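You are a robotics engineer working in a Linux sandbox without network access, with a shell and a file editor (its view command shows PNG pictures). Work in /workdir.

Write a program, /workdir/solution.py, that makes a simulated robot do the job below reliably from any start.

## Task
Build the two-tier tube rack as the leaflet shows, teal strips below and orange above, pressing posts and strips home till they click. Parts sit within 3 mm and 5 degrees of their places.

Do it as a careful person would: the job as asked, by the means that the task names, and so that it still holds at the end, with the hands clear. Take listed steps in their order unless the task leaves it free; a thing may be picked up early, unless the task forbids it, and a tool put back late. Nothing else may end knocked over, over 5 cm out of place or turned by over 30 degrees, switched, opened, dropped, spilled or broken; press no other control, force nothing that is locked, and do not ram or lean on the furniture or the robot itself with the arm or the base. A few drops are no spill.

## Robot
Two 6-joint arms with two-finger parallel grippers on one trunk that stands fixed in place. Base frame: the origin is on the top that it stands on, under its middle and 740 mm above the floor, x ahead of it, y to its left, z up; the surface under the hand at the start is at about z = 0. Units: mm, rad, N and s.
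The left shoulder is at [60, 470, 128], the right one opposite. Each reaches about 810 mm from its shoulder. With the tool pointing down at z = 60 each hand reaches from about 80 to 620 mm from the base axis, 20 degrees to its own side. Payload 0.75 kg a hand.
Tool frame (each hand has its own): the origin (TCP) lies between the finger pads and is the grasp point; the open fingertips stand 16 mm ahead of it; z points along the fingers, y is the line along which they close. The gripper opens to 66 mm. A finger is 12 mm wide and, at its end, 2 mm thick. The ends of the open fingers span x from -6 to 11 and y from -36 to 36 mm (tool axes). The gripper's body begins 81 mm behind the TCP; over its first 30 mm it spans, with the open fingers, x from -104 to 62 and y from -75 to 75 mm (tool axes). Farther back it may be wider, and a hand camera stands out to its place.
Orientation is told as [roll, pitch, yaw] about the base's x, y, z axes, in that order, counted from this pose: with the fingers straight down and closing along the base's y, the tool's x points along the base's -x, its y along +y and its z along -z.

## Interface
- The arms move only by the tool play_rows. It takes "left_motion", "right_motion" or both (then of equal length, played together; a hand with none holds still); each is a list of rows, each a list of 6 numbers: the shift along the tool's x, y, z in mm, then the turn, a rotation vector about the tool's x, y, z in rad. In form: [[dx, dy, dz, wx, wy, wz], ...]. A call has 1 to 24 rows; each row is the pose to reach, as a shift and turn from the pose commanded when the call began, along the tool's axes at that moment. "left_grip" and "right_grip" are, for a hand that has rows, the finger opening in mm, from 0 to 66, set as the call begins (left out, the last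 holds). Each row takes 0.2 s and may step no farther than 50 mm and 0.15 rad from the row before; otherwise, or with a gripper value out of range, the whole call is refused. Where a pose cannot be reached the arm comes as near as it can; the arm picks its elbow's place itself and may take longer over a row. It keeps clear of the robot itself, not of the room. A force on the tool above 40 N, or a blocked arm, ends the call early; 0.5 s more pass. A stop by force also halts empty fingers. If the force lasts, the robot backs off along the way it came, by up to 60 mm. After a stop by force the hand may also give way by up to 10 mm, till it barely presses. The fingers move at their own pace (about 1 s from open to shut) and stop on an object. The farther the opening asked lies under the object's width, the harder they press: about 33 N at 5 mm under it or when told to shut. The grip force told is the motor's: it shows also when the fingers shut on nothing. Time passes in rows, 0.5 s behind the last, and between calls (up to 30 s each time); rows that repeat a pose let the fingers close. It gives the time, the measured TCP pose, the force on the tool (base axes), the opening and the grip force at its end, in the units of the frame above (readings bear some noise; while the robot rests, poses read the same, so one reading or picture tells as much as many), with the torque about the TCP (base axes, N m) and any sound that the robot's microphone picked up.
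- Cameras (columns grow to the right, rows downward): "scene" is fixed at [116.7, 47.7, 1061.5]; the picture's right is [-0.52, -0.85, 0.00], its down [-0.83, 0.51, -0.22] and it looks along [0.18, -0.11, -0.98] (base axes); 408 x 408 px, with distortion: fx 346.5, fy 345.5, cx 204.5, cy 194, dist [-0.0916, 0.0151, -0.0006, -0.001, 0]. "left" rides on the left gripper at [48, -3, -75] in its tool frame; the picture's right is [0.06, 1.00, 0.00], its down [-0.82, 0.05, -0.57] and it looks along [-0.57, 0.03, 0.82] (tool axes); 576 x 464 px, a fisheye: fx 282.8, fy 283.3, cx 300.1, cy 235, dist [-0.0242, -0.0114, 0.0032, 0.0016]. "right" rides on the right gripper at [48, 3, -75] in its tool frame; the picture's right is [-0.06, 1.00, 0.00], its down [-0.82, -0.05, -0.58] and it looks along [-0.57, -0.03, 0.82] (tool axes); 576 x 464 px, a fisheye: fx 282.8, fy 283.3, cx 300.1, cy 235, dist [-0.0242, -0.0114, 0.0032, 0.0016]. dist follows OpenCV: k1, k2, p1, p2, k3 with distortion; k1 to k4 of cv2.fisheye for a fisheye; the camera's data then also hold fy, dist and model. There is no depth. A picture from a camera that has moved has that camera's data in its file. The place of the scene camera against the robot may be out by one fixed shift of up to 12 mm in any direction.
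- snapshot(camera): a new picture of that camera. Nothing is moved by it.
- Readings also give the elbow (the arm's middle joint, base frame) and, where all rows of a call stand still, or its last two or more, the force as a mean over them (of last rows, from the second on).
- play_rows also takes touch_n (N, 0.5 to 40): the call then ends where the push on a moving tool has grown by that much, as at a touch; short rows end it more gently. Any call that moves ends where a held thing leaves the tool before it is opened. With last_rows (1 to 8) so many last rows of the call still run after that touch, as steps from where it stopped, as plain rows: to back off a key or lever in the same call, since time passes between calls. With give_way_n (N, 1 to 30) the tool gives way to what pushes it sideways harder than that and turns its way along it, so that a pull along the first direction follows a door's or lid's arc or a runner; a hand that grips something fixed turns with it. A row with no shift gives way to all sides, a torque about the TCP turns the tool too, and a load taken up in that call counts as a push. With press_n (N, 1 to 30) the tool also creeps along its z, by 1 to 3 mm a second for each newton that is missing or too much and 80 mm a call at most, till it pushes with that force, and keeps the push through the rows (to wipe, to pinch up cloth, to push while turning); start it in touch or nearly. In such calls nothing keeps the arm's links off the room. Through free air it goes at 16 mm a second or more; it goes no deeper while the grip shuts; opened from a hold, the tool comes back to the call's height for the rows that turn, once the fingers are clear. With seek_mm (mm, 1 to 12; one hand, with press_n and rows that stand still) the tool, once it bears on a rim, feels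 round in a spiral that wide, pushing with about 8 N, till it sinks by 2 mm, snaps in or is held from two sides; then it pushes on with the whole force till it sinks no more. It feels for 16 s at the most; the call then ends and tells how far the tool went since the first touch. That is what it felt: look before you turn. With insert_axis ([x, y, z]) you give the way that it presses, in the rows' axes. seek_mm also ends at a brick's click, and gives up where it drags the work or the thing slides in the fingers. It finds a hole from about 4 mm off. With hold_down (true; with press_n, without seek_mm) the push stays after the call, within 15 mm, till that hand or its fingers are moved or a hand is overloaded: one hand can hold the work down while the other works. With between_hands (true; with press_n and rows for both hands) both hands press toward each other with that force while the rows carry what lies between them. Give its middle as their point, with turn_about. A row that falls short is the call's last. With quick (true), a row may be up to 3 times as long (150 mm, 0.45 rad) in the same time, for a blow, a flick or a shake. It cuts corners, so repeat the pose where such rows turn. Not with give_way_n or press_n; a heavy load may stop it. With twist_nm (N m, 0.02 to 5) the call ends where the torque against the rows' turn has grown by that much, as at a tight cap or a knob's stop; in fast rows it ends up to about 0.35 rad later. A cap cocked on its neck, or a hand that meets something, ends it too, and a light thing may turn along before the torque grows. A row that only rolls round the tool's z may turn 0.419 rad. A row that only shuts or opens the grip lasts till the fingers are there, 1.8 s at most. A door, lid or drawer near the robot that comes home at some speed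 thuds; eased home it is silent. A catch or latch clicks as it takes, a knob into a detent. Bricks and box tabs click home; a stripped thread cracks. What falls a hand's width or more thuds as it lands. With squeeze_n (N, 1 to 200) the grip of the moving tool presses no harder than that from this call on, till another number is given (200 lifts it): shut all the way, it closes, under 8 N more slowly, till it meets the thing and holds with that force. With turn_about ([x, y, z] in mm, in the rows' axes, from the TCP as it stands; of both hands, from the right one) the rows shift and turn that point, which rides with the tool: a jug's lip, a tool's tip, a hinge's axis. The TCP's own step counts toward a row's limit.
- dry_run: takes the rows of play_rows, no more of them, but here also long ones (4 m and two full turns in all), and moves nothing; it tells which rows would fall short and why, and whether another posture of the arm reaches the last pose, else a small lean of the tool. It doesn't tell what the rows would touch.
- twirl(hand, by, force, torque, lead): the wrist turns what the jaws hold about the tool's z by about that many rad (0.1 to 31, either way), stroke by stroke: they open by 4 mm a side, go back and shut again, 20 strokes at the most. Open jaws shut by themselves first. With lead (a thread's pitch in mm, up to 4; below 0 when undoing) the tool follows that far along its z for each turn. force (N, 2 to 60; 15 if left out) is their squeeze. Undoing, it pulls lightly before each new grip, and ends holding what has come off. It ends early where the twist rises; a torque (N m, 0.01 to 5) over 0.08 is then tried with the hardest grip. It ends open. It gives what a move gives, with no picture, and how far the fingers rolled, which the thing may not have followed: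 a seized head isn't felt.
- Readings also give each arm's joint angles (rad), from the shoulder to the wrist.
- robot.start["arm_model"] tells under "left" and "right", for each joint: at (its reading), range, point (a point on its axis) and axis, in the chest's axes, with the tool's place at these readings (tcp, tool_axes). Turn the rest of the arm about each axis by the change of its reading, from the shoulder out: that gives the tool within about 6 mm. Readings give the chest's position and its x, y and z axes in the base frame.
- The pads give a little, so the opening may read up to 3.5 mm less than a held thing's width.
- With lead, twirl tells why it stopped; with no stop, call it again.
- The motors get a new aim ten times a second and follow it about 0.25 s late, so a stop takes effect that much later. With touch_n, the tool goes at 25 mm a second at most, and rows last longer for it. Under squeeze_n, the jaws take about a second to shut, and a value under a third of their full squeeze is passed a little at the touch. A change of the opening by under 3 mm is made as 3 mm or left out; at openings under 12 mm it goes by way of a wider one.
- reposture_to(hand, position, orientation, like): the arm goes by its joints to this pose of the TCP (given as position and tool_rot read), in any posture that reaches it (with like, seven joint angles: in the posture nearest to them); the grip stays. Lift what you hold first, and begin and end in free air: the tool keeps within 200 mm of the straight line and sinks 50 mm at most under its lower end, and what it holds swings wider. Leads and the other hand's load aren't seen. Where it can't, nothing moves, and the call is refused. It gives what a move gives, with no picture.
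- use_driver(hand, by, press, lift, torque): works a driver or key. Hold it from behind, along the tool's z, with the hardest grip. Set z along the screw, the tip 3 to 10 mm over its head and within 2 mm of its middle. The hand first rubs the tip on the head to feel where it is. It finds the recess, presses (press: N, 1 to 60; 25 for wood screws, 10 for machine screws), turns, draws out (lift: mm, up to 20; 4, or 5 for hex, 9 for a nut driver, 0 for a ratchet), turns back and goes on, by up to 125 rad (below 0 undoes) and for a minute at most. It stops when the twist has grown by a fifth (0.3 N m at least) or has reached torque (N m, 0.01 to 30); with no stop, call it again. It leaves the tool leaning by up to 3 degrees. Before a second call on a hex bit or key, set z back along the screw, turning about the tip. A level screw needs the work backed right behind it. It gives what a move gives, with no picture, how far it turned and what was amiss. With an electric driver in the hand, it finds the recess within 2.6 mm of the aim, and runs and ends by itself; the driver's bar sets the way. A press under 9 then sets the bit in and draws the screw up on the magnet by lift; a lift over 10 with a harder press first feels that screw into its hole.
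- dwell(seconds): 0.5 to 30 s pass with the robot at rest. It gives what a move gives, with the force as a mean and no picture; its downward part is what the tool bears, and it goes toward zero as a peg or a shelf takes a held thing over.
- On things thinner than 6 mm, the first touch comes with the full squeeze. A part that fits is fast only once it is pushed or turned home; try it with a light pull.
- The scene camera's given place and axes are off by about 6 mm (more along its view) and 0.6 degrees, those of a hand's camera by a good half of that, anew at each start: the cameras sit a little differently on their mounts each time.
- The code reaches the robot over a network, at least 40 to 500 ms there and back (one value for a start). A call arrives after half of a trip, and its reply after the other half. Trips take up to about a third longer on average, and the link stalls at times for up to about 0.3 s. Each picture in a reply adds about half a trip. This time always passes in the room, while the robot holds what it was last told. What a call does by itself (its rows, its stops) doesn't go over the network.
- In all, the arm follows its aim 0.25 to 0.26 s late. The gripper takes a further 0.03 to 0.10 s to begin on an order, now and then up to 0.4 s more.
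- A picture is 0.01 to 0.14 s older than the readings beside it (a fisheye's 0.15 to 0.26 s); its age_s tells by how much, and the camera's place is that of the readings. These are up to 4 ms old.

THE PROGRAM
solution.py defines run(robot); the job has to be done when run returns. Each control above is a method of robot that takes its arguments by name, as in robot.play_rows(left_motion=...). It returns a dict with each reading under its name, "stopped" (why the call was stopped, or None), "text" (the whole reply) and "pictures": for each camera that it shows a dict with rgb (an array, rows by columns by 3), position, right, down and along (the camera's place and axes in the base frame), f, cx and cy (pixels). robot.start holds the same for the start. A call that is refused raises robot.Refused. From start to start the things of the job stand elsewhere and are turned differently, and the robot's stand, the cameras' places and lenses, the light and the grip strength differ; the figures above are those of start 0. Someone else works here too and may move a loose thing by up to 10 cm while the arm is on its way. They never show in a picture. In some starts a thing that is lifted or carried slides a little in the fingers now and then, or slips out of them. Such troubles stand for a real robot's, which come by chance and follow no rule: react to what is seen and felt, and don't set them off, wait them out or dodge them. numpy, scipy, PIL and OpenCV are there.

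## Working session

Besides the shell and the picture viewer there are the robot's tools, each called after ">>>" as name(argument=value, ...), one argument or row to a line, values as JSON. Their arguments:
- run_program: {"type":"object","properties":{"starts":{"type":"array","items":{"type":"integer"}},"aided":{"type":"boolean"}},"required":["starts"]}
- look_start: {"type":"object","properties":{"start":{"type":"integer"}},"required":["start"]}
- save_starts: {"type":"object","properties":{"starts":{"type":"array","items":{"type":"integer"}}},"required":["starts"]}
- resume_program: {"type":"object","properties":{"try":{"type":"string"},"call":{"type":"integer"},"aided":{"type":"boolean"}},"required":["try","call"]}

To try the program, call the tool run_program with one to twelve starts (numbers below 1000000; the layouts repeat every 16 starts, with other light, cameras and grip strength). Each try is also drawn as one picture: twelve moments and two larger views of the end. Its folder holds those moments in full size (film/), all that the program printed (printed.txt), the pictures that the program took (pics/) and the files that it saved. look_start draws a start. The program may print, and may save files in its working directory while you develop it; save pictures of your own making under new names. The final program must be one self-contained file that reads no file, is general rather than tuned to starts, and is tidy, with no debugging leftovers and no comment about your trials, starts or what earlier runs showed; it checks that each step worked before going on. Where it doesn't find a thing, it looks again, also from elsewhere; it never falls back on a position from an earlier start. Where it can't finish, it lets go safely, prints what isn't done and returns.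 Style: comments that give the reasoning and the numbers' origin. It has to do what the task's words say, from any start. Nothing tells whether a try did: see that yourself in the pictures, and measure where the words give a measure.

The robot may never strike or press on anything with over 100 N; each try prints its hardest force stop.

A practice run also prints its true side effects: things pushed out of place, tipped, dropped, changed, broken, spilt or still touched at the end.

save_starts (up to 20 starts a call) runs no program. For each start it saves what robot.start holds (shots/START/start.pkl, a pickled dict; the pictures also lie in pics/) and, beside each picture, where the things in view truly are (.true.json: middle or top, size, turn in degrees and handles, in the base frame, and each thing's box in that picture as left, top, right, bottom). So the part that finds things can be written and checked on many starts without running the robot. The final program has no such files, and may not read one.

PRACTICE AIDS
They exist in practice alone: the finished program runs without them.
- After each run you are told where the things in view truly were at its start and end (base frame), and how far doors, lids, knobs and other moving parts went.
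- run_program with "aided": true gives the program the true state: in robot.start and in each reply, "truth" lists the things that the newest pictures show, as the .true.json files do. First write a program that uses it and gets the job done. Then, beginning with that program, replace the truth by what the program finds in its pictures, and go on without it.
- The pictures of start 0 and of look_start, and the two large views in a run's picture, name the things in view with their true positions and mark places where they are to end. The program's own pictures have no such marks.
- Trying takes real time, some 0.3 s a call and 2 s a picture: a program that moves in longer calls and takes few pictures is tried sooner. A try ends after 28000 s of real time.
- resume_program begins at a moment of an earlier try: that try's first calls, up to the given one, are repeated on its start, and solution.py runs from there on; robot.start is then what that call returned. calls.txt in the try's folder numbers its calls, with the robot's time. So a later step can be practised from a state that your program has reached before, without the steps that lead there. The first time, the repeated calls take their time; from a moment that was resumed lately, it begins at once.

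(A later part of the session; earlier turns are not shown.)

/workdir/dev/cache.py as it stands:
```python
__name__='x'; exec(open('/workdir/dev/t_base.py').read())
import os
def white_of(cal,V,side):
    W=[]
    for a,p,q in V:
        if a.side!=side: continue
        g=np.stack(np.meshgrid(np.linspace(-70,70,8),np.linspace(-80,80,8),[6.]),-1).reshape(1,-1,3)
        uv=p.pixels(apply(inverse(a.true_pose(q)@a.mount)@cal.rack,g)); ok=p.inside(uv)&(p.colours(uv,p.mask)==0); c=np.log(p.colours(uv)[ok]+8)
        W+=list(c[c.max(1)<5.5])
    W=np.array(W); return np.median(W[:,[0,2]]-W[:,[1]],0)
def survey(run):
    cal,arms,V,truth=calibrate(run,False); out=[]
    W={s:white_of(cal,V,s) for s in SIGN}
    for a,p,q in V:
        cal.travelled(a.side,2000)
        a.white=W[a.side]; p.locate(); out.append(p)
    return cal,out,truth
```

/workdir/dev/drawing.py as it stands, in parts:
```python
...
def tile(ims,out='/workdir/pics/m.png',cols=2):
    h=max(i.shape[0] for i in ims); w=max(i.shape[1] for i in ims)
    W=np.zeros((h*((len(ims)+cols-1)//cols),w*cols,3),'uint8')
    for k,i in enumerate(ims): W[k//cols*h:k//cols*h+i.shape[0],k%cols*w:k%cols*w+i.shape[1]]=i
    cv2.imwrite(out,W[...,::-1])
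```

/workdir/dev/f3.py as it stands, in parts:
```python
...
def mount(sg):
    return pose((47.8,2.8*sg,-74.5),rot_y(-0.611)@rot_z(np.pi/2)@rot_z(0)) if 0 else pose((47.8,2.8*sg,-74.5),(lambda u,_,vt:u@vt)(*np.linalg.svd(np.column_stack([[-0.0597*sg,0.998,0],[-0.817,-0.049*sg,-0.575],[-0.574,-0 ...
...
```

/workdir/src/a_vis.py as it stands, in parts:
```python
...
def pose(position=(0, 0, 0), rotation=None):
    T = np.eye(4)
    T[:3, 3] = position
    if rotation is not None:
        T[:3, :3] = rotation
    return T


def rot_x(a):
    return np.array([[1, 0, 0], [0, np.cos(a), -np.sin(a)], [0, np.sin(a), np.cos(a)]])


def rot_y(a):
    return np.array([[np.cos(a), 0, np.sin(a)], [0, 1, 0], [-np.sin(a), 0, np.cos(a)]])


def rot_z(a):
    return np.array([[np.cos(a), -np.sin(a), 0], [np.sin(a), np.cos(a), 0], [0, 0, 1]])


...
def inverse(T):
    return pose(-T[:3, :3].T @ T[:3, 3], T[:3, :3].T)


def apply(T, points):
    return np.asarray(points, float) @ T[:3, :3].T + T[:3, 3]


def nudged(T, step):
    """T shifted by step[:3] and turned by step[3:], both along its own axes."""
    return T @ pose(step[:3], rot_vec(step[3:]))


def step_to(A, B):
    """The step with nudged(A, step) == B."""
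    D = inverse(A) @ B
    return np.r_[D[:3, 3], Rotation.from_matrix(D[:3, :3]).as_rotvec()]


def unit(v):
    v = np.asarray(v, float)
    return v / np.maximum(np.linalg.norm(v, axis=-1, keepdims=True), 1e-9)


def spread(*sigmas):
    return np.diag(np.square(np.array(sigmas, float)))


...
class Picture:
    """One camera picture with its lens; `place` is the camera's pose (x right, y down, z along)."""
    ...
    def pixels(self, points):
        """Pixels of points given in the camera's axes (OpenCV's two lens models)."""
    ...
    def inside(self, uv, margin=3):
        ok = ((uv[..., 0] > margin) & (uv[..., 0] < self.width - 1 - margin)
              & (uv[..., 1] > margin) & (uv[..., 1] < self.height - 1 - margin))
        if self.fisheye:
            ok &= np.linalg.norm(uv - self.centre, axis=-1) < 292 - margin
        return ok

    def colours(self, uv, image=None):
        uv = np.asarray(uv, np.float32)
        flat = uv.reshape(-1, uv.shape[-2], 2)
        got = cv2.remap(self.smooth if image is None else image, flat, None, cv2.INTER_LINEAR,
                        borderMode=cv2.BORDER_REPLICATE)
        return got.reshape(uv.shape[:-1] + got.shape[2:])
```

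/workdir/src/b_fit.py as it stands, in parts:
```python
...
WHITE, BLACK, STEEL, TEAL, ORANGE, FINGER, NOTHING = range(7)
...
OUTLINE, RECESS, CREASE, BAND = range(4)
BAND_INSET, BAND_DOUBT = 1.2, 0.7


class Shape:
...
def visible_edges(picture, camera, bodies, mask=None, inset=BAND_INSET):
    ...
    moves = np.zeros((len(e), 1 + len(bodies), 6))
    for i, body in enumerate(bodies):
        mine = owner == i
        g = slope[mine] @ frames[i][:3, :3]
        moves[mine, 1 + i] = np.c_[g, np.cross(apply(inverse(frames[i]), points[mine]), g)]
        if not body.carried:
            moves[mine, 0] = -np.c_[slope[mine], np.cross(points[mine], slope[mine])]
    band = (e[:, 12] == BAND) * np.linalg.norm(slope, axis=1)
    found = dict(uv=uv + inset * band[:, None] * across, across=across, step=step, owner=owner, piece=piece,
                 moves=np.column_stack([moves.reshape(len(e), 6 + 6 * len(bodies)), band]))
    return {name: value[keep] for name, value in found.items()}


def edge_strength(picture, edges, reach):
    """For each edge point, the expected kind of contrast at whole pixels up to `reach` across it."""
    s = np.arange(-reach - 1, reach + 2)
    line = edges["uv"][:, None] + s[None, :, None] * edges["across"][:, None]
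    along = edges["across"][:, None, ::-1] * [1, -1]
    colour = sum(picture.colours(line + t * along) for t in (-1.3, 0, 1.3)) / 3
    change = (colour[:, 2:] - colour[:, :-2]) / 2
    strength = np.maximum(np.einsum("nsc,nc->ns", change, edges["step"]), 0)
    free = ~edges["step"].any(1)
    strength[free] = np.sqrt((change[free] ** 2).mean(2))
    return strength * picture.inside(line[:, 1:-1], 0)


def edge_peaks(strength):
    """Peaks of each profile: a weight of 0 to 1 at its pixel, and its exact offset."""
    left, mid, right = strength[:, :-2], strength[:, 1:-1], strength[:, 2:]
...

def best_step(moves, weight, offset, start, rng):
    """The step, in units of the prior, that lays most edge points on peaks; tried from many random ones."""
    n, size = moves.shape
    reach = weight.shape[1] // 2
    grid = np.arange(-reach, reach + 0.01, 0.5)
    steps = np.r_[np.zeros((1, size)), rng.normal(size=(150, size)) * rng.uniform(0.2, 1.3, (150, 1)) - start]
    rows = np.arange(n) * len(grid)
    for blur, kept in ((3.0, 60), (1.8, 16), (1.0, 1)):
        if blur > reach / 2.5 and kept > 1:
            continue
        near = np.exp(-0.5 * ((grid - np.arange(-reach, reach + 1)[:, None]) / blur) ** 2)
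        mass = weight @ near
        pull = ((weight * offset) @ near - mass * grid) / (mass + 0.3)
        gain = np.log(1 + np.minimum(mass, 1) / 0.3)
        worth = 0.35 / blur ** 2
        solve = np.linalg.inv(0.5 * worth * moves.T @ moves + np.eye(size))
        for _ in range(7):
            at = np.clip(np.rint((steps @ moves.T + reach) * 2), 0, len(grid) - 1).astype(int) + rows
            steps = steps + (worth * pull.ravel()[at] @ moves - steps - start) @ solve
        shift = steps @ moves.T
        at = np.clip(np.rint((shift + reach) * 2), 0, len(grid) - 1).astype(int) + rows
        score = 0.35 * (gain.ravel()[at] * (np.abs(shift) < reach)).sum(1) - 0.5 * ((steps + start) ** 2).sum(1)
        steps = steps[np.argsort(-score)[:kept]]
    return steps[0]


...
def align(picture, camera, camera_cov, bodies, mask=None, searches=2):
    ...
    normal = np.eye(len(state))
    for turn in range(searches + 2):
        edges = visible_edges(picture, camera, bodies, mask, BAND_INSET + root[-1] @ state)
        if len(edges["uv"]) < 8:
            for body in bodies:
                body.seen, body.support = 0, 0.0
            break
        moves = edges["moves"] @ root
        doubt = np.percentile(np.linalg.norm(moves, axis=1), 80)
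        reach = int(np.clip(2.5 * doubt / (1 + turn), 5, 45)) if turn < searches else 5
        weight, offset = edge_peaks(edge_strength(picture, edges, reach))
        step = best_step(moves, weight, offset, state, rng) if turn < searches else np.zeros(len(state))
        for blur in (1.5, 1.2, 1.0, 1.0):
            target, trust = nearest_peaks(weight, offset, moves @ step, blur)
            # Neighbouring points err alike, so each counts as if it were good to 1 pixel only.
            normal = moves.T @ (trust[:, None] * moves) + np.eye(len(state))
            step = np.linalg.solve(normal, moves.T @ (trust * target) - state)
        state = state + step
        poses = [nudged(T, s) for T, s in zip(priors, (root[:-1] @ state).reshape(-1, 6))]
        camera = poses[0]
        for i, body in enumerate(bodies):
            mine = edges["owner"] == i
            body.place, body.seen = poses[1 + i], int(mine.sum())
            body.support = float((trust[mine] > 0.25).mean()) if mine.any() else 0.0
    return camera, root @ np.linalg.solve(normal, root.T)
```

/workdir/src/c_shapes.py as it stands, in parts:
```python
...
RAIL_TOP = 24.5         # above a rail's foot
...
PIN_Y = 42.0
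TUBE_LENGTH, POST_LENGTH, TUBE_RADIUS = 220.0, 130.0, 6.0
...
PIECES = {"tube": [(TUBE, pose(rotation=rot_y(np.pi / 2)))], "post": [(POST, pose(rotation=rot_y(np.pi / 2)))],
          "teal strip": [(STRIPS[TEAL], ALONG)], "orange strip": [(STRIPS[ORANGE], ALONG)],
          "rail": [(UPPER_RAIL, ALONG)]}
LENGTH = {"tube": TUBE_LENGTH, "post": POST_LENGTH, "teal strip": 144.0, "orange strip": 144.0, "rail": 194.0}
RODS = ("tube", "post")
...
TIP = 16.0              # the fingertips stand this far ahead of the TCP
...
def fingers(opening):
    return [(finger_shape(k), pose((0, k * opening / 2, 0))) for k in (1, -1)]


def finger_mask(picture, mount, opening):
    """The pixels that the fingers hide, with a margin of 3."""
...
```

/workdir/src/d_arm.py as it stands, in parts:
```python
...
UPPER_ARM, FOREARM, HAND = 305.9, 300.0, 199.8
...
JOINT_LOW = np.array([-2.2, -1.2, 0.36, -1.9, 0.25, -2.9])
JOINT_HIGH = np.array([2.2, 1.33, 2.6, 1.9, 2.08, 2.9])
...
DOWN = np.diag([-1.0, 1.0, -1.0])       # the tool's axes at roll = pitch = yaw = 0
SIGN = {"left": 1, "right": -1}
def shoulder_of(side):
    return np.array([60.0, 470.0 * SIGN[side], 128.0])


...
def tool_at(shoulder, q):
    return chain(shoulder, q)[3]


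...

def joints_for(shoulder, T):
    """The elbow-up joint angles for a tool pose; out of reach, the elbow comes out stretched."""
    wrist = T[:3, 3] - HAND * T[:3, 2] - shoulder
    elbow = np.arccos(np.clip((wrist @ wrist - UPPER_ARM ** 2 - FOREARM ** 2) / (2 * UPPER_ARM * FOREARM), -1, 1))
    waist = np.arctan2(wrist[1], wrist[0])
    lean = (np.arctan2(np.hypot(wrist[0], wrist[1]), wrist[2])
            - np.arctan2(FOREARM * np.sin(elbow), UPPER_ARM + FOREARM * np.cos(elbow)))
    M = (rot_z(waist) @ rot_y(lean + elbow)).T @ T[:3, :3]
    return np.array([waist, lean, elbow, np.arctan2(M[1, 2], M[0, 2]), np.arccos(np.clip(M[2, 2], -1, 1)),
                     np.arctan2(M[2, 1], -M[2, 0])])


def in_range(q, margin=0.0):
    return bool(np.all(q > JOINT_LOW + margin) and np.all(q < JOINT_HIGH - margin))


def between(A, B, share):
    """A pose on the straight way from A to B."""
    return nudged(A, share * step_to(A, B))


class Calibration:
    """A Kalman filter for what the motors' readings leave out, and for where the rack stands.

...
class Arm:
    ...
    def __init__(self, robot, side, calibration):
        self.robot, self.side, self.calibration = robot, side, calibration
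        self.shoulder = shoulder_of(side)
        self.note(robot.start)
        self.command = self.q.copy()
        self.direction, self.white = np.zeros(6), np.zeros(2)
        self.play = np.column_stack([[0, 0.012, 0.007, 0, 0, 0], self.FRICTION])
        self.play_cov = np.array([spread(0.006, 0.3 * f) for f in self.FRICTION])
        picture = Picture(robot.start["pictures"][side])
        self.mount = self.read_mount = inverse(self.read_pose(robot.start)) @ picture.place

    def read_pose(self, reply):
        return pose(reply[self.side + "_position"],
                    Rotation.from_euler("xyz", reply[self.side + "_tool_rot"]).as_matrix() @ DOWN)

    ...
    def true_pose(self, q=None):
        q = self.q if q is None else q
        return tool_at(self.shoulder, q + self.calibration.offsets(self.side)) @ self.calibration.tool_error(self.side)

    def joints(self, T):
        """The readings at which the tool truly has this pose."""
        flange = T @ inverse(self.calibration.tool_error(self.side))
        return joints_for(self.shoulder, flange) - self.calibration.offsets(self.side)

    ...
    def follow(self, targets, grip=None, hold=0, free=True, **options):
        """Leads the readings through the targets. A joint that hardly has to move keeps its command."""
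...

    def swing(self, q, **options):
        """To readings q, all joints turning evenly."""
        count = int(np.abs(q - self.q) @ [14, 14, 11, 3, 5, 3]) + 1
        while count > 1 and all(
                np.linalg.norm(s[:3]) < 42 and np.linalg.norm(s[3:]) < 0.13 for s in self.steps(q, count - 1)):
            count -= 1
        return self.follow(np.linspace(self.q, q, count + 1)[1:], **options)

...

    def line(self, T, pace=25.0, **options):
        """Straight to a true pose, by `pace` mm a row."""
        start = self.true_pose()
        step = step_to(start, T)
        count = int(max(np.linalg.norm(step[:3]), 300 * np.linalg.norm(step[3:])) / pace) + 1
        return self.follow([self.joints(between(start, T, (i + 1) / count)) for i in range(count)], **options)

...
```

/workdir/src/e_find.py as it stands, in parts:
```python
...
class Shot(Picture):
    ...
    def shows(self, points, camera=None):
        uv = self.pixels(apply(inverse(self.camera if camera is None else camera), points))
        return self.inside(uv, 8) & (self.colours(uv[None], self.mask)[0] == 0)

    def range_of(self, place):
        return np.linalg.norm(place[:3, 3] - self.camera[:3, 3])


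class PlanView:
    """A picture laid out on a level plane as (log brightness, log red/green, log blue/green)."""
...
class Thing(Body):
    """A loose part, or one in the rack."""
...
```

View /workdir/pics/m.png

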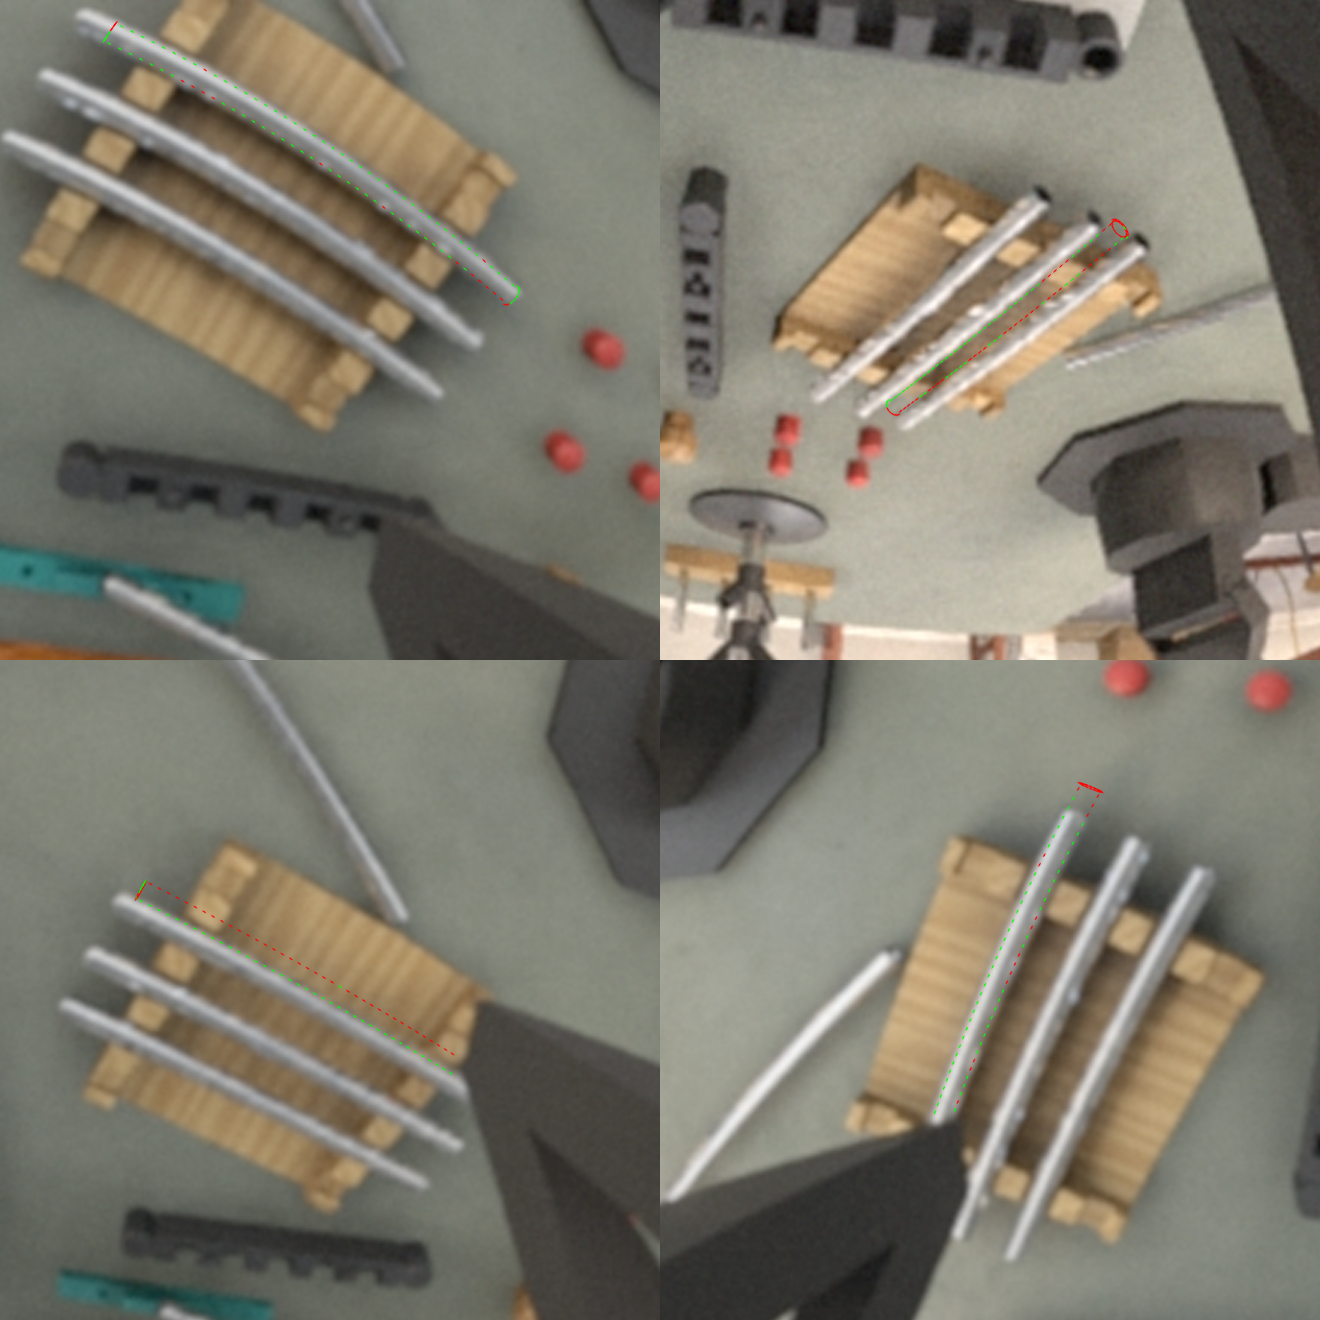

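```bash
cd /workdir; cp src/b_fit.py /tmp/b_fit0.py; python3 - <<'E'
s=open('src/b_fit.py').read()
s=s.replace('''    found = dict(uv=uv + inset * band[:, None] * across, across=across, step=step, owner=owner, piece=piece,
''','''    # A rod's many flank points say little that is new; its few end points fix its range and its place lengthwise.
    worth = np.where(band > 0, WB, np.where(material[piece] == STEEL, WE, 1.0))
    found = dict(uv=uv + inset * band[:, None] * across, across=across, step=step, owner=owner, piece=piece,
                 worth=worth, steel=(material[piece] == STEEL) & (behind == NOTHING) & (e[:, 12] != RECESS),
''')
s=s.replace('''    strength[free] = np.sqrt((change[free] ** 2).mean(2))
''','''    strength[free] = np.sqrt((change[free] ** 2).mean(2))
    # Steel is bluer than the table and the wood; highlights and shadows leave the hue alone.
    steel = edges["steel"]
    blue = np.log((colour[steel] + 8)[..., 2] / (colour[steel] + 8)[..., 1])
    strength[steel] = np.maximum(KL * strength[steel] + KC * (blue[:, 2:] - blue[:, :-2]) / 2, 0)
''')
s=s.replace('''def best_step(moves, weight, offset, start, rng):''','''def best_step(moves, worth, weight, offset, start, rng):''')
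s=s.replace('''        worth = 0.35 / blur ** 2
        solve = np.linalg.inv(0.5 * worth * moves.T @ moves + np.eye(size))''','''        weighted = moves * worth[:, None] * 0.35 / blur ** 2
        solve = np.linalg.inv(0.5 * weighted.T @ moves + np.eye(size))''')
s=s.replace('''(worth * pull.ravel()[at] @ moves - steps - start)''','''(pull.ravel()[at] @ weighted - steps - start)''')
s=s.replace('''0.35 * (gain.ravel()[at] * (np.abs(shift) < reach)).sum(1) -''','''0.35 * (gain.ravel()[at] * (np.abs(shift) < reach)) @ worth -''')
s=s.replace('''step = best_step(moves, weight, offset, state, rng) if''','''step = best_step(moves, edges["worth"], weight, offset, state, rng) if''')
s=s.replace('''            normal = moves.T @ (trust[:, None] * moves) + np.eye(len(state))
            step = np.linalg.solve(normal, moves.T @ (trust * target) - state)''','''            weighted = moves * (trust * edges["worth"])[:, None]
            normal = weighted.T @ moves + np.eye(len(state))
            step = np.linalg.solve(normal, target @ weighted - state)''')
s=s.replace('''        doubt = np.percentile(np.linalg.norm(moves, axis=1), 80)''','''        doubt = np.percentile(np.linalg.norm(moves, axis=1), 90)''')
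s=s.replace("BAND_INSET, BAND_DOUBT = 1.2, 0.7\n","BAND_INSET, BAND_DOUBT = 1.2, 0.7\nWB, WE, KL, KC = 0.3, 1.5, 0.2, 150\n")
open('src/b_fit.py','w').write(s)
E
cat > dev/t4.py <<'E'
exec(open('/workdir/dev/cache.py').read())
cv2.setNumThreads(1)
D=[survey(f'runs/009_start{st}') for st in (17,18,19,20,22,26,29,31)]
for WB,WE,KL,KC in eval(sys.argv[1]):
  E=[];E1=[]
  for cal,S,truth in D:
    for x in truth:
        if 'tube' not in x['name']: continue
        p=pose((*x['centre'][:2],14),rot_z(np.radians(x['yaw'])))
        t=Thing('tube',p); t.cov=spread(10,5,9,0,0.04,0.04); t.fit(S); E.append((t.place[2,3]-x['centre'][2],t.support))
        t=Thing('tube',p); t.cov=spread(10,5,9,0,0.04,0.04)
        ok=[s for s in S if s.shows(apply(p,[(-130,0,0),(130,0,0)])).all()]
        if ok: t.fit([min(ok,key=lambda s:s.range_of(p))]); E1.append(t.place[2,3]-x['centre'][2])
  E=np.array(E);E1=np.array(E1)
  print(WB,WE,KL,KC,'multi',np.percentile(E[:,0],[0,5,25,50,75,95,100]).round(1),'sup',np.percentile(E[:,1],[0,10,50]),'single',np.percentile(E1,[0,5,25,50,75,95,100]).round(1))
E
time python3 dev/t4.py "[(1,1,1,0),(0.3,1.5,1,0),(0.3,1.5,0.2,150),(0.3,1.5,0.0,200),(0.3,1.5,0.4,150),(0.15,1.5,0.3,150)]"
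```

```text
1 1 1 0 multi [-19.3  -8.6  -1.9  -0.4   0.3   2.2  14.6] sup [0.63 0.82 0.88] single [-16.6 -11.4  -2.7  -0.9   0.4   6.5  14.1]
0.3 1.5 1 0 multi [-22.  -13.2  -1.4  -0.3   0.3   3.3  16.1] sup [0.61 0.76 0.87] single [-19.4 -12.8  -2.2  -0.6   0.5   6.2  14.8]
0.3 1.5 0.2 150 multi [-11.5  -0.8  -0.    0.5   1.1   2.4   6.4] sup [0.66 0.81 0.87] single [-13.3  -5.4  -0.8   0.2   1.6   5.3  11.1]
0.3 1.5 0.0 200 multi [-0.5  0.1  1.   1.6  3.1  7.6 11.5] sup [0.35 0.54 0.8 ] single [-8.1 -1.2  1.   2.   4.6  9.9 15.7]
0.3 1.5 0.4 150 multi [-14.3  -2.7  -0.4   0.2   0.7   1.4   6.2] sup [0.69 0.82 0.88] single [-13.2  -7.7  -1.2  -0.1   1.1   4.6  10.7]
0.15 1.5 0.3 150 multi [-17.3  -1.   -0.2   0.3   0.9   3.1   6.8] sup [0.37 0.78 0.87] single [-13.7  -5.6  -1.    0.1   1.3   7.4  10.9]
real	0m26.955s
user	0m28.584s
sys	0m0.933s
```

```bash
cd /workdir; python3 - <<'E'
s=open('src/b_fit.py').read()
s=s.replace("WB, WE, KL, KC = 0.3, 1.5, 0.2, 150\n","")
s=s.replace("np.where(band > 0, WB, np.where(material[piece] == STEEL, WE, 1.0))","np.where(band > 0, 0.3, np.where(material[piece] == STEEL, 1.5, 1.0))")
s=s.replace("KL * strength[steel] + KC * (blue","0.2 * strength[steel] + 150 * (blue")
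open('src/b_fit.py','w').write(s)

s=open('src/d_arm.py').read()
old=s[s.index("def joints_for("):s.index("def between(")]
new='''def joints_for(shoulder, T):
    """The elbow-up joint angles for a tool pose, or for many; out of reach, the elbow comes out stretched."""
    wrist = T[..., :3, 3] - HAND * T[..., :3, 2] - shoulder
    x, y, z = np.moveaxis(wrist, -1, 0)
    elbow = np.arccos(np.clip((x * x + y * y + z * z - UPPER_ARM ** 2 - FOREARM ** 2) / (2 * UPPER_ARM * FOREARM), -1, 1))
    waist = np.arctan2(y, x)
    lean = np.arctan2(np.hypot(x, y), z) - np.arctan2(FOREARM * np.sin(elbow), UPPER_ARM + FOREARM * np.cos(elbow))
    along, across = pointing(waist, lean + elbow), pointing(waist + np.pi / 2, np.pi / 2 + 0 * waist)
    M = np.stack([np.cross(across, along), across, along], -2) @ T[..., :3, :3]
    return np.stack([waist, lean, elbow, np.arctan2(M[..., 1, 2], M[..., 0, 2]), np.arccos(np.clip(M[..., 2, 2], -1, 1)),
                     np.arctan2(M[..., 2, 1], -M[..., 2, 0])], -1)


def pointing(azimuth, lean):
    return np.stack([np.cos(azimuth) * np.sin(lean), np.sin(azimuth) * np.sin(lean), np.cos(lean)], -1)


def slack(q):
    """How far the joints are from the nearest end of their ranges."""
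    return np.minimum(q - JOINT_LOW, JOINT_HIGH - q).min(-1)


'''
s=s.replace(old,new)
s=s.replace('''        picture = Picture(robot.start["pictures"][side])
        self.mount = self.read_mount = inverse(self.read_pose(robot.start)) @ picture.place
''','''        self.lens = Picture(robot.start["pictures"][side])
        self.mount = self.read_mount = inverse(self.read_pose(robot.start)) @ self.lens.place
''')
open('src/d_arm.py','w').write(s)
s=open('src/a_vis.py').read()
s=s.replace('''def apply(T, points):
    return np.asarray(points, float) @ T[:3, :3].T + T[:3, 3]
''','''def apply(T, points):
    """Points of T's frame in the outer one; with a stack of poses, for each of them."""
    shift = T[..., None, :3, 3] if T.ndim > 2 else T[:3, 3]
    return np.asarray(points, float) @ np.swapaxes(T[..., :3, :3], -1, -2) + shift


def shifted(T, by):
    T = T.copy()
    T[..., :3, 3] += by
    return T
''')
open('src/a_vis.py','w').write(s)
E
cat > dev/t6.py <<'E'
exec(open('/workdir/dev/cache.py').read())
cal,S,truth=survey('runs/009_start20')
ims=[]
for i in (6,13,16,17):
    im=S[i].rgb; ims.append(cv2.resize((np.clip(im/255*1.2,0,1)**0.8*255).astype('uint8'),None,fx=1.2,fy=1.2))
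    print(i,S[i].camera[:3,3])
tile(ims)
E
python3 dev/t6.py
```

```text
6 [267.73 216.33 386.8 ]
13 [  83.74 -235.24  393.53]
16 [ 432.51 -443.77  388.94]
17 [ 397.6  -386.18  394.56]
```

View /workdir/pics/m.png

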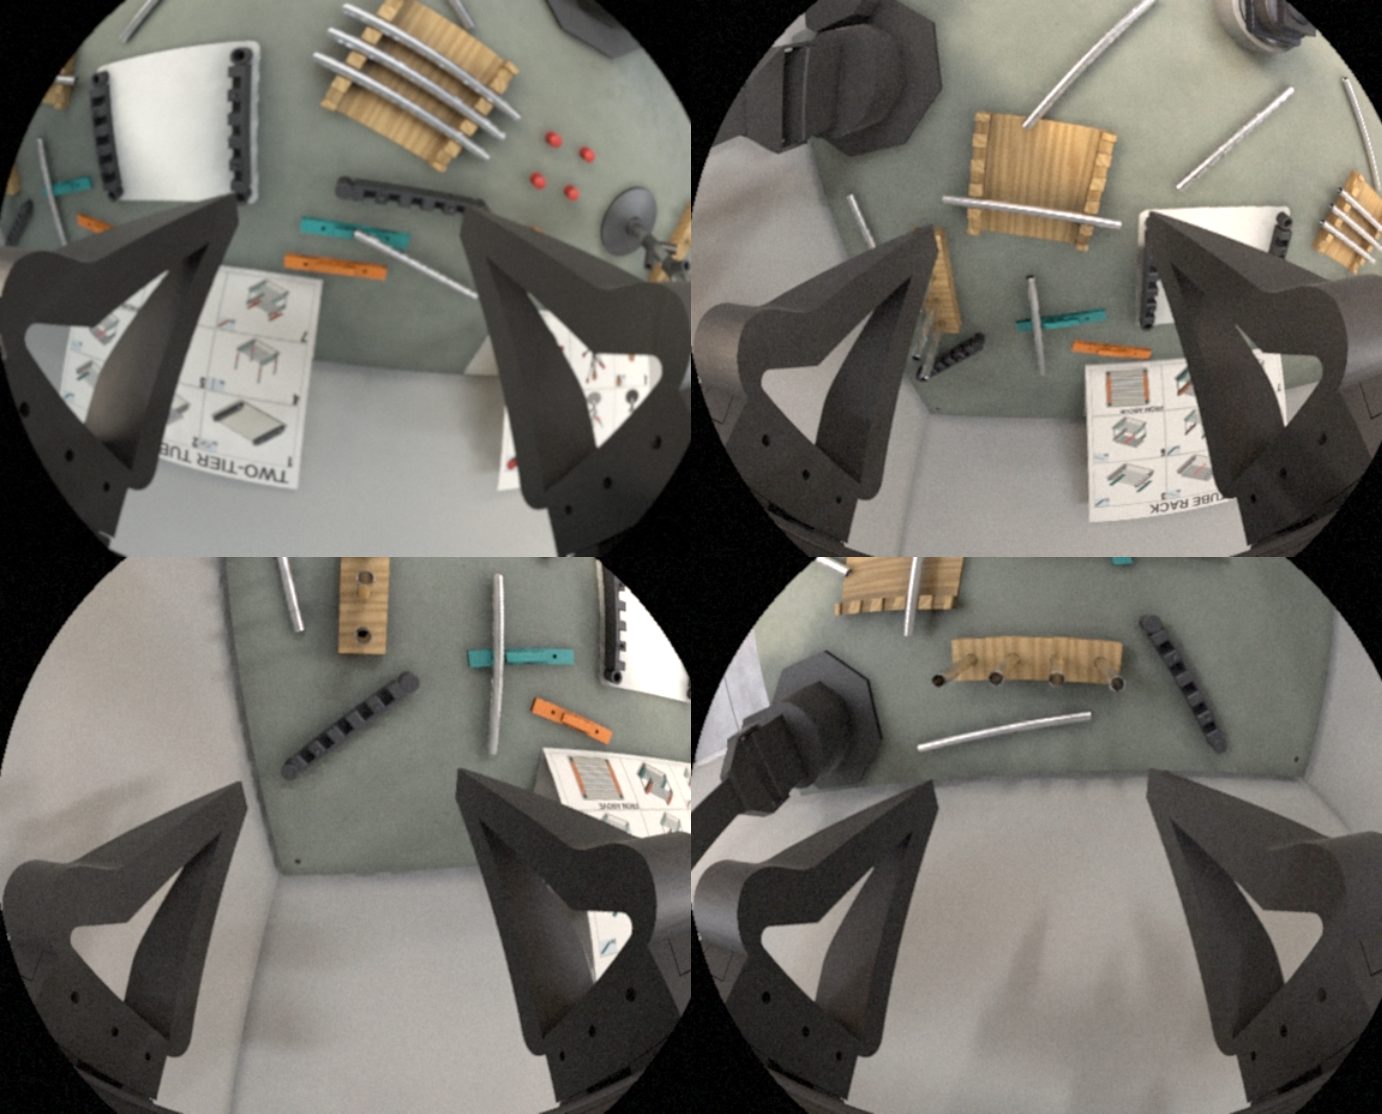

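```bash
cd /workdir; cat > src/f_plan.py <<'E'


# ---------------------------------------------------------------- keeping clear

def disc(radius):
    return cv2.getStructuringElement(cv2.MORPH_ELLIPSE, (2 * int(radius / CELL) + 1,) * 2)


def cells_of(points):
    return np.clip(np.rint((points[..., :2] - GROUND[0, 0]) / CELL).astype(int), 0, np.array(GROUND.shape[:2]) - 1)


def paint(heights, a, b, half):
    """Raises the heights within `half` of the line from a to b to that line."""
    a, b = np.asarray(a, float), np.asarray(b, float)
    low, high = cells_of(np.minimum(a, b) - half), cells_of(np.maximum(a, b) + half) + 1
    window = np.s_[low[0]:high[0], low[1]:high[1]]
    offset, along = GROUND[window] - a[:2], (b - a)[:2]
    share = np.clip(offset @ along / (along @ along + 1e-6), 0, 1)
    near = np.linalg.norm(offset - share[..., None] * along, axis=-1) <= half
    heights[window] = np.maximum(heights[window], near * (a[2] + share * (b[2] - a[2])))


def paint_thing(heights, kind, place):
    half = LENGTH[kind] / 2
    if kind in RODS:
        paint(heights, *apply(place, [(-half, 0, 0), (half, 0, 0)]) + 5 * Z, 5.5)
    else:
        low = (half - 9, 9.5, RAIL_TOP) if kind == "rail" else (half - 9, 9.5, 8.1)
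        high = (PIN_Y, 3, 34) if kind == "rail" else (23, 5, 13.7)
        for x, width, top in (low, high):
            paint(heights, *apply(place, [(-x, 0, top), (x, 0, top)]), width)


def furniture(views):
    """The heights of walls, leaflet and the robot's own feet, and where wood (cradles, post block) stands."""
    bare, wood, seen = np.zeros((3,) + GROUND.shape[:2], np.float32)
    for view in views:
        _, red, blue, valid = np.moveaxis(cv2.blur(view.image, (5, 5)), -1, 0)
        valid = valid > 0.99
        bare[view.crop] += valid & (red + blue < -0.06) & (red - blue < 0.2)
        wood[view.crop] += valid & (red > 0.1) & (blue < -0.25) & (red < 0.45)
        seen[view.crop] += valid
    bare = cv2.morphologyEx((bare > 0.3 * seen).astype(np.uint8), cv2.MORPH_OPEN, disc(8)) > 0
    wood = cv2.morphologyEx((wood > 0.45 * seen).astype(np.uint8), cv2.MORPH_OPEN, disc(6))
    x, y = np.moveaxis(GROUND, -1, 0)
    # Where the green table ends ahead, a leaflet leans back; where it ends at a side, something tall stands.
    last_x = np.where(bare, x, 520).max(0, initial=520)
    heights = np.clip(1.6 * (x - last_x), 0, 300).astype(np.float32)
    heights[y < np.where(bare, y, -570).min(1, keepdims=True, initial=-570)] = 600
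    heights[(y > 530) & (x > 250)] = 350
    paint(heights, (0, 0, 600), (-60, 0, 600), 50)      # the pole between the arms
    for side in SIGN:
        foot = shoulder_of(side) * [1, 1, 0]
        paint(heights, foot + 14 * Z, foot + 14 * Z, 108)
        paint(heights, foot + 180 * Z, foot + 180 * Z - 60 * X, 72)
    return heights, cv2.morphologyEx(wood, cv2.MORPH_CLOSE, disc(10)) > 0


class Relief:
    """The heights of all that stands on the table, widened by 2, 8 and 20 mm. Going straight up is always free."""

    def __init__(self, heights):
        self.levels = [cv2.dilate(heights, disc(radius)) for radius in (2, 8, 20)]

    def depths(self, points):
        """For each set of points, how far its deepest one is under each of the three reliefs."""
        at = cells_of(points)
        at = at[..., 0] * GROUND.shape[1] + at[..., 1]
        return [np.maximum(level.ravel()[at] - np.maximum(points[..., 2], 0), 0).max(-1) for level in self.levels]

    def cost(self, points):
        touch, close, near = self.depths(points)
        return (6 * np.minimum(touch / 2, 1) + 0.3 * np.minimum(touch, 60) + 2 * np.minimum(close / 8, 1)
                + np.minimum(near / 20, 1) + 0.8 * np.maximum(0.5 - points[..., 2].min(-1), 0))


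def grid_of(*axes):
    return np.stack(np.meshgrid(*axes), -1).reshape(-1, len(axes))


def hand_points(opening):
    """Points on the hand, in tool axes. The fingers flare backward; the body is as the task states it."""
    back = np.array([0, 4, 9, 16, 26, 38, 52, 68.0])[:, None]
    parts = [np.hstack([x + dx * back, k * (opening / 2 + y + dy * back), TIP - back])
             for k in (1, -1) for x, dx in ((-1.6, -0.364), (3.3, -0.08), (8.3, 0.2)) for y, dy in ((0, 0.1), (1.7, 0.44))]
    return np.concatenate(parts + [
        grid_of(np.linspace(-45, 31, 4), np.linspace(-75, 75, 7), [-72, -105, -130]),
        grid_of([-104, -80, -60], [-25, 0, 25], [-80, -110, -135]),     # the far lobe
        grid_of([45, 62], [-18, 18], [-66, -105]),                      # the camera
        grid_of([-40, 0, 40], [-40, 40], [-165, -200])])


def arm_points(arm, tools, q, carried):
    """Points carried by the tool, with some under the forearm, for a stack of tool poses and their readings."""
    elbow = arm.shoulder + UPPER_ARM * pointing(q[:, 0], q[:, 1])
    along = pointing(q[:, 0], q[:, 1] + q[:, 2])
    forearm = elbow[:, None] + np.linspace(100, FOREARM, 7)[:, None] * along[:, None] - 42 * Z
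    return np.concatenate([apply(tools, carried), forearm], 1)


def strain(q):
    return np.where(slack(q) > 0, 3 * np.maximum(1 - slack(q) / 0.2, 0) ** 2, np.inf)


def pose_costs(arm, tools, opening, relief, lift):
    """For tool poses that must be reached from `lift` above: a cost for lack of room and for joints near their ends."""
    q = arm.joints(tools)
    cost = np.maximum(strain(q), strain(arm.joints(shifted(tools, lift * Z))))
    ok = np.isfinite(cost)
    if ok.any():
        cost[ok] += relief.cost(arm_points(arm, tools[ok], q[ok], hand_points(opening)))
    return cost


# ---------------------------------------------------------------- choosing a grasp

OPENING = {"tube": 24, "post": 26, "teal strip": 26, "orange strip": 26, "rail": 33}
WIDTH = {"tube": 12, "post": 12, "teal strip": 11.2, "orange strip": 11.2, "rail": 19.9}
LIFT = 45.0     # straight up by this much frees a part from the block, the cradle or the rack


def grasp(tilt, along, depth, height=0.0):
    """The tool in a part's axes: leaning by `tilt`, the fingers' middle line meets (along, 0, height) `depth` behind the tips."""
    R = rot_y(-tilt) @ DOWN
    return pose((along, 0, height) - R @ [3.3, 0, TIP - depth], R)


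def grasps_for(kind):
    """Tool poses in the part's axes, and what speaks against each: leaning, holding off the middle, holding shallowly."""
    found = []
    if kind == "post":
        for lean, depth in grid_of(np.radians([0, 12, 24, 34, 44, 54, 62]), [2, 9]):
            for k in (1, -1):
                found.append((grasp(k * (np.pi / 2 - lean), -k * (POST_LENGTH / 2 - 20), depth),
                              ((lean - 0.45) / 0.5) ** 2 + 4 * (depth < 5)))
    for tilt in np.radians([0, 10, -10, 20, -20, 30, -30, 40, -40] if kind != "post" else []):
        corner = 5 * abs(np.sin(tilt))      # a leaning fingertip's lower corner is this far under its middle
        if kind == "tube":
            for along, (under, shallow) in [(a, u) for a in (0, 20, -20, 40, -40) for u in ((9, 0), (5.2, 0.5), (3.5, 3))]:
                found.append((grasp(tilt, along, (under - corner) / np.cos(tilt)), (tilt / 0.5) ** 2 + (along / 32) ** 2 + shallow))
        else:
            # A strip is held by its rib, the tips just over its shoulders; a rail by the solid part under its pockets.
            tips, places = (3.0, (0, 14, -14, 28, -28)) if kind == "rail" else (8.7, (0, 10, -10, 18, -18))
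            for along in places:
                found.append((grasp(tilt, along, 0, tips + corner), (tilt / 0.4) ** 2 + (along / 14) ** 2))
    if kind == "rail":
        found += [(pose(rotation=rot_z(np.pi)) @ G, cost) for G, cost in found]
    return np.array([G for G, _ in found]), np.array([cost for _, cost in found])


def turns_for(kind):
    """The turns that leave a part as it is, and what speaks against holding it so."""
    ends = [np.eye(3)] if kind == "rail" else [np.eye(3), rot_z(np.pi)]
    rolls = {"tube": np.radians([0, 9, -9, 18, -18, 27, -27]), "post": np.arange(24) * np.pi / 12}.get(kind, [0.0])
    return (np.array([pose(rotation=rot_x(roll) @ end) for end in ends for roll in rolls]),
            np.array([(roll / 0.25) ** 2 * (kind == "tube") for _ in ends for roll in rolls]))


GRASPS = {kind: grasps_for(kind) for kind in PIECES}
TURNS = {kind: turns_for(kind) for kind in PIECES}


def best_turns(arm, kind, place, grasps, relief):
    """For each grasp, the best of the part's equal poses at this place: (costs, poses)."""
    turns, dislike = TURNS[kind]
    places = place @ turns
    tools = places[None] @ grasps[:, None]
    costs = pose_costs(arm, tools.reshape(-1, 4, 4), OPENING[kind], relief, LIFT).reshape(len(grasps), -1) + dislike
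    return costs.min(1), places[costs.argmin(1)]


# ---------------------------------------------------------------- ways and viewpoints

def raised(arm, q, by):
    """Readings with the tool higher by so much; where the arm is too short for that, it draws the hand in."""
    T = shifted(arm.true_pose(q), by * Z)
    inward = unit((arm.shoulder - T[:3, 3]) * [1, 1, 0])
    readings = arm.joints(np.array([shifted(T, inward * d) for d in np.arange(0, 200, 4)]))
    return np.clip(readings[np.argmax(readings[:, 2] > JOINT_LOW[2])], JOINT_LOW, JOINT_HIGH)


def way_to(arm, goal, relief, carried):
    """Readings that lead up, across and down to the goal, no higher than is needed to stay well clear."""
    ends = arm.q, goal
    lows = [apply(arm.true_pose(q), carried)[:, 2].min() for q in ends]
    best = None
    for level in np.arange(min(lows), 330, 20):
        up, down = [[raised(arm, q, h) for h in np.linspace(0, level - low, int((level - low) / 30) + 2)]
                    if level > low else [q] for q, low in zip(ends, lows)]
        across = np.linspace(up[-1], down[-1], int(np.abs(up[-1] - down[-1]) @ [30, 30, 25, 10, 12, 8]) + 2)
        points = arm_points(arm, np.array([arm.true_pose(q) for q in across]), across, carried)
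        points[..., 2] -= 14
        # Near a wall the ends themselves are within the margin; no height helps there.
        _, close, near = relief.depths(points)
        risk = close.max() + np.where(near < 150, near, 0).max() + max(-points[..., 2].min(), 0)
        if best is None or risk < best[0] - 1:
            best = risk, up[1:] + arm.swing_way(up[-1], down[-1]) + down[::-1][1:]
        if risk == 0:
            break
    return best[1]


def vantage(arm, points, near, relief, carried, opening, rng, distance=220):
    """Readings close to `near` at which the camera shows most of the points; each call draws other candidates."""
    count = 1500
    turns = Rotation.from_rotvec(rng.normal(size=(count, 3)) * rng.uniform(0.02, 0.5, (count, 1))).as_matrix()
    tools = np.tile(np.eye(4), (count, 1, 1))
    tools[:, :3, :3] = turns @ arm.true_pose(near)[:3, :3]
    # The camera sees from 12 degrees on its own side of the tool's z to 25 on the other, and on between the fingers.
    sight = unit(np.column_stack([rng.uniform(-0.7, 0.1, count), rng.normal(0, 0.12, count), np.ones(count)]))
    ranges = distance * rng.uniform(0.8, 1.7, count)
    tools[:, :3, 3] = points.mean(0) - np.einsum("nij,nj->ni", tools[:, :3, :3], sight * ranges[:, None] + arm.mount[:3, 3])
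    q = arm.joints(tools)
    ok = slack(q) > 0.02
    if not ok.any():
        return None
    tools, q, ranges = tools[ok], q[ok], ranges[ok]
    cameras = tools @ arm.mount
    rays = points - cameras[:, None, :3, 3]
    uv = arm.lens.pixels(rays @ cameras[:, :3, :3])
    shown = arm.lens.inside(uv, 22) & (arm.lens.colours(uv, finger_mask(arm.lens, arm.mount, opening - 6)) == 0)
    cost = (14 * (1 - shown.mean(1)) + np.abs(q - near) @ [3, 2, 2, 2.5, 2.5, 1.5] + 2 * ranges / distance + 0.3 * strain(q)
            + 4 * (1 + unit(rays.mean(1))[:, 2]) + 5 * relief.cost(arm_points(arm, tools, q, carried) - 22 * Z))
    return q[cost.argmin()]
E
python3 - <<'E'
s=open('/workdir/src/d_arm.py').read()
old=s[s.index("    def swing(self"):s.index("    def line(self")]
new='''    def swing_way(self, start, goal):
        """Readings from start to goal with all joints turning evenly, in as few rows as may be."""
        for count in range(1, 80):
            way = np.linspace(start, goal, count + 1)
            poses = [tool_at(self.shoulder, q) for q in way]
            steps = (step_to(a, b) for a, b in zip(poses, poses[1:]))
            if all(np.linalg.norm(s[:3]) < 42 and np.linalg.norm(s[3:]) < 0.13 for s in steps):
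                break
        return list(way[1:])

    def swing(self, q, **options):
        return self.follow(self.swing_way(self.q, q), **options)

'''
s=s.replace(old,new)
s=s.replace('''def in_range(q, margin=0.0):
    return bool(np.all(q > JOINT_LOW + margin) and np.all(q < JOINT_HIGH - margin))
''','')
open('/workdir/src/d_arm.py','w').write(s)
E
cat > dev/t7.py <<'E'
exec(open('/workdir/dev/cache.py').read())
ims=[]
for st in (32,17,20,22,26,31):
    cal,S,truth=survey(f'runs/009_start{st}'); t0=time.time()
    H,wood=furniture([PlanView(s,0) for s in S]); 
    im=np.zeros(H.shape+(3,),'uint8'); im[...,2]=np.clip(H,0,255); im[...,1]=np.clip(H*10,0,90); im[wood]=(200,140,40)
    for x in truth:
        if 'base' in x['name']: continue
        p=pose(x['centre'],rot_z(np.radians(x['yaw']))); h=max(x['size'][:2])/2
        a,b=cells_of(apply(p,[(-h,0,0),(h,0,0)])); cv2.line(im,tuple(a[::-1].tolist()),tuple(b[::-1].tolist()),(255,255,255),3)
    ims.append(im[::-1,::-1])
tile(ims)
E
python3 dev/t7.py
```

```text
(no output)
```

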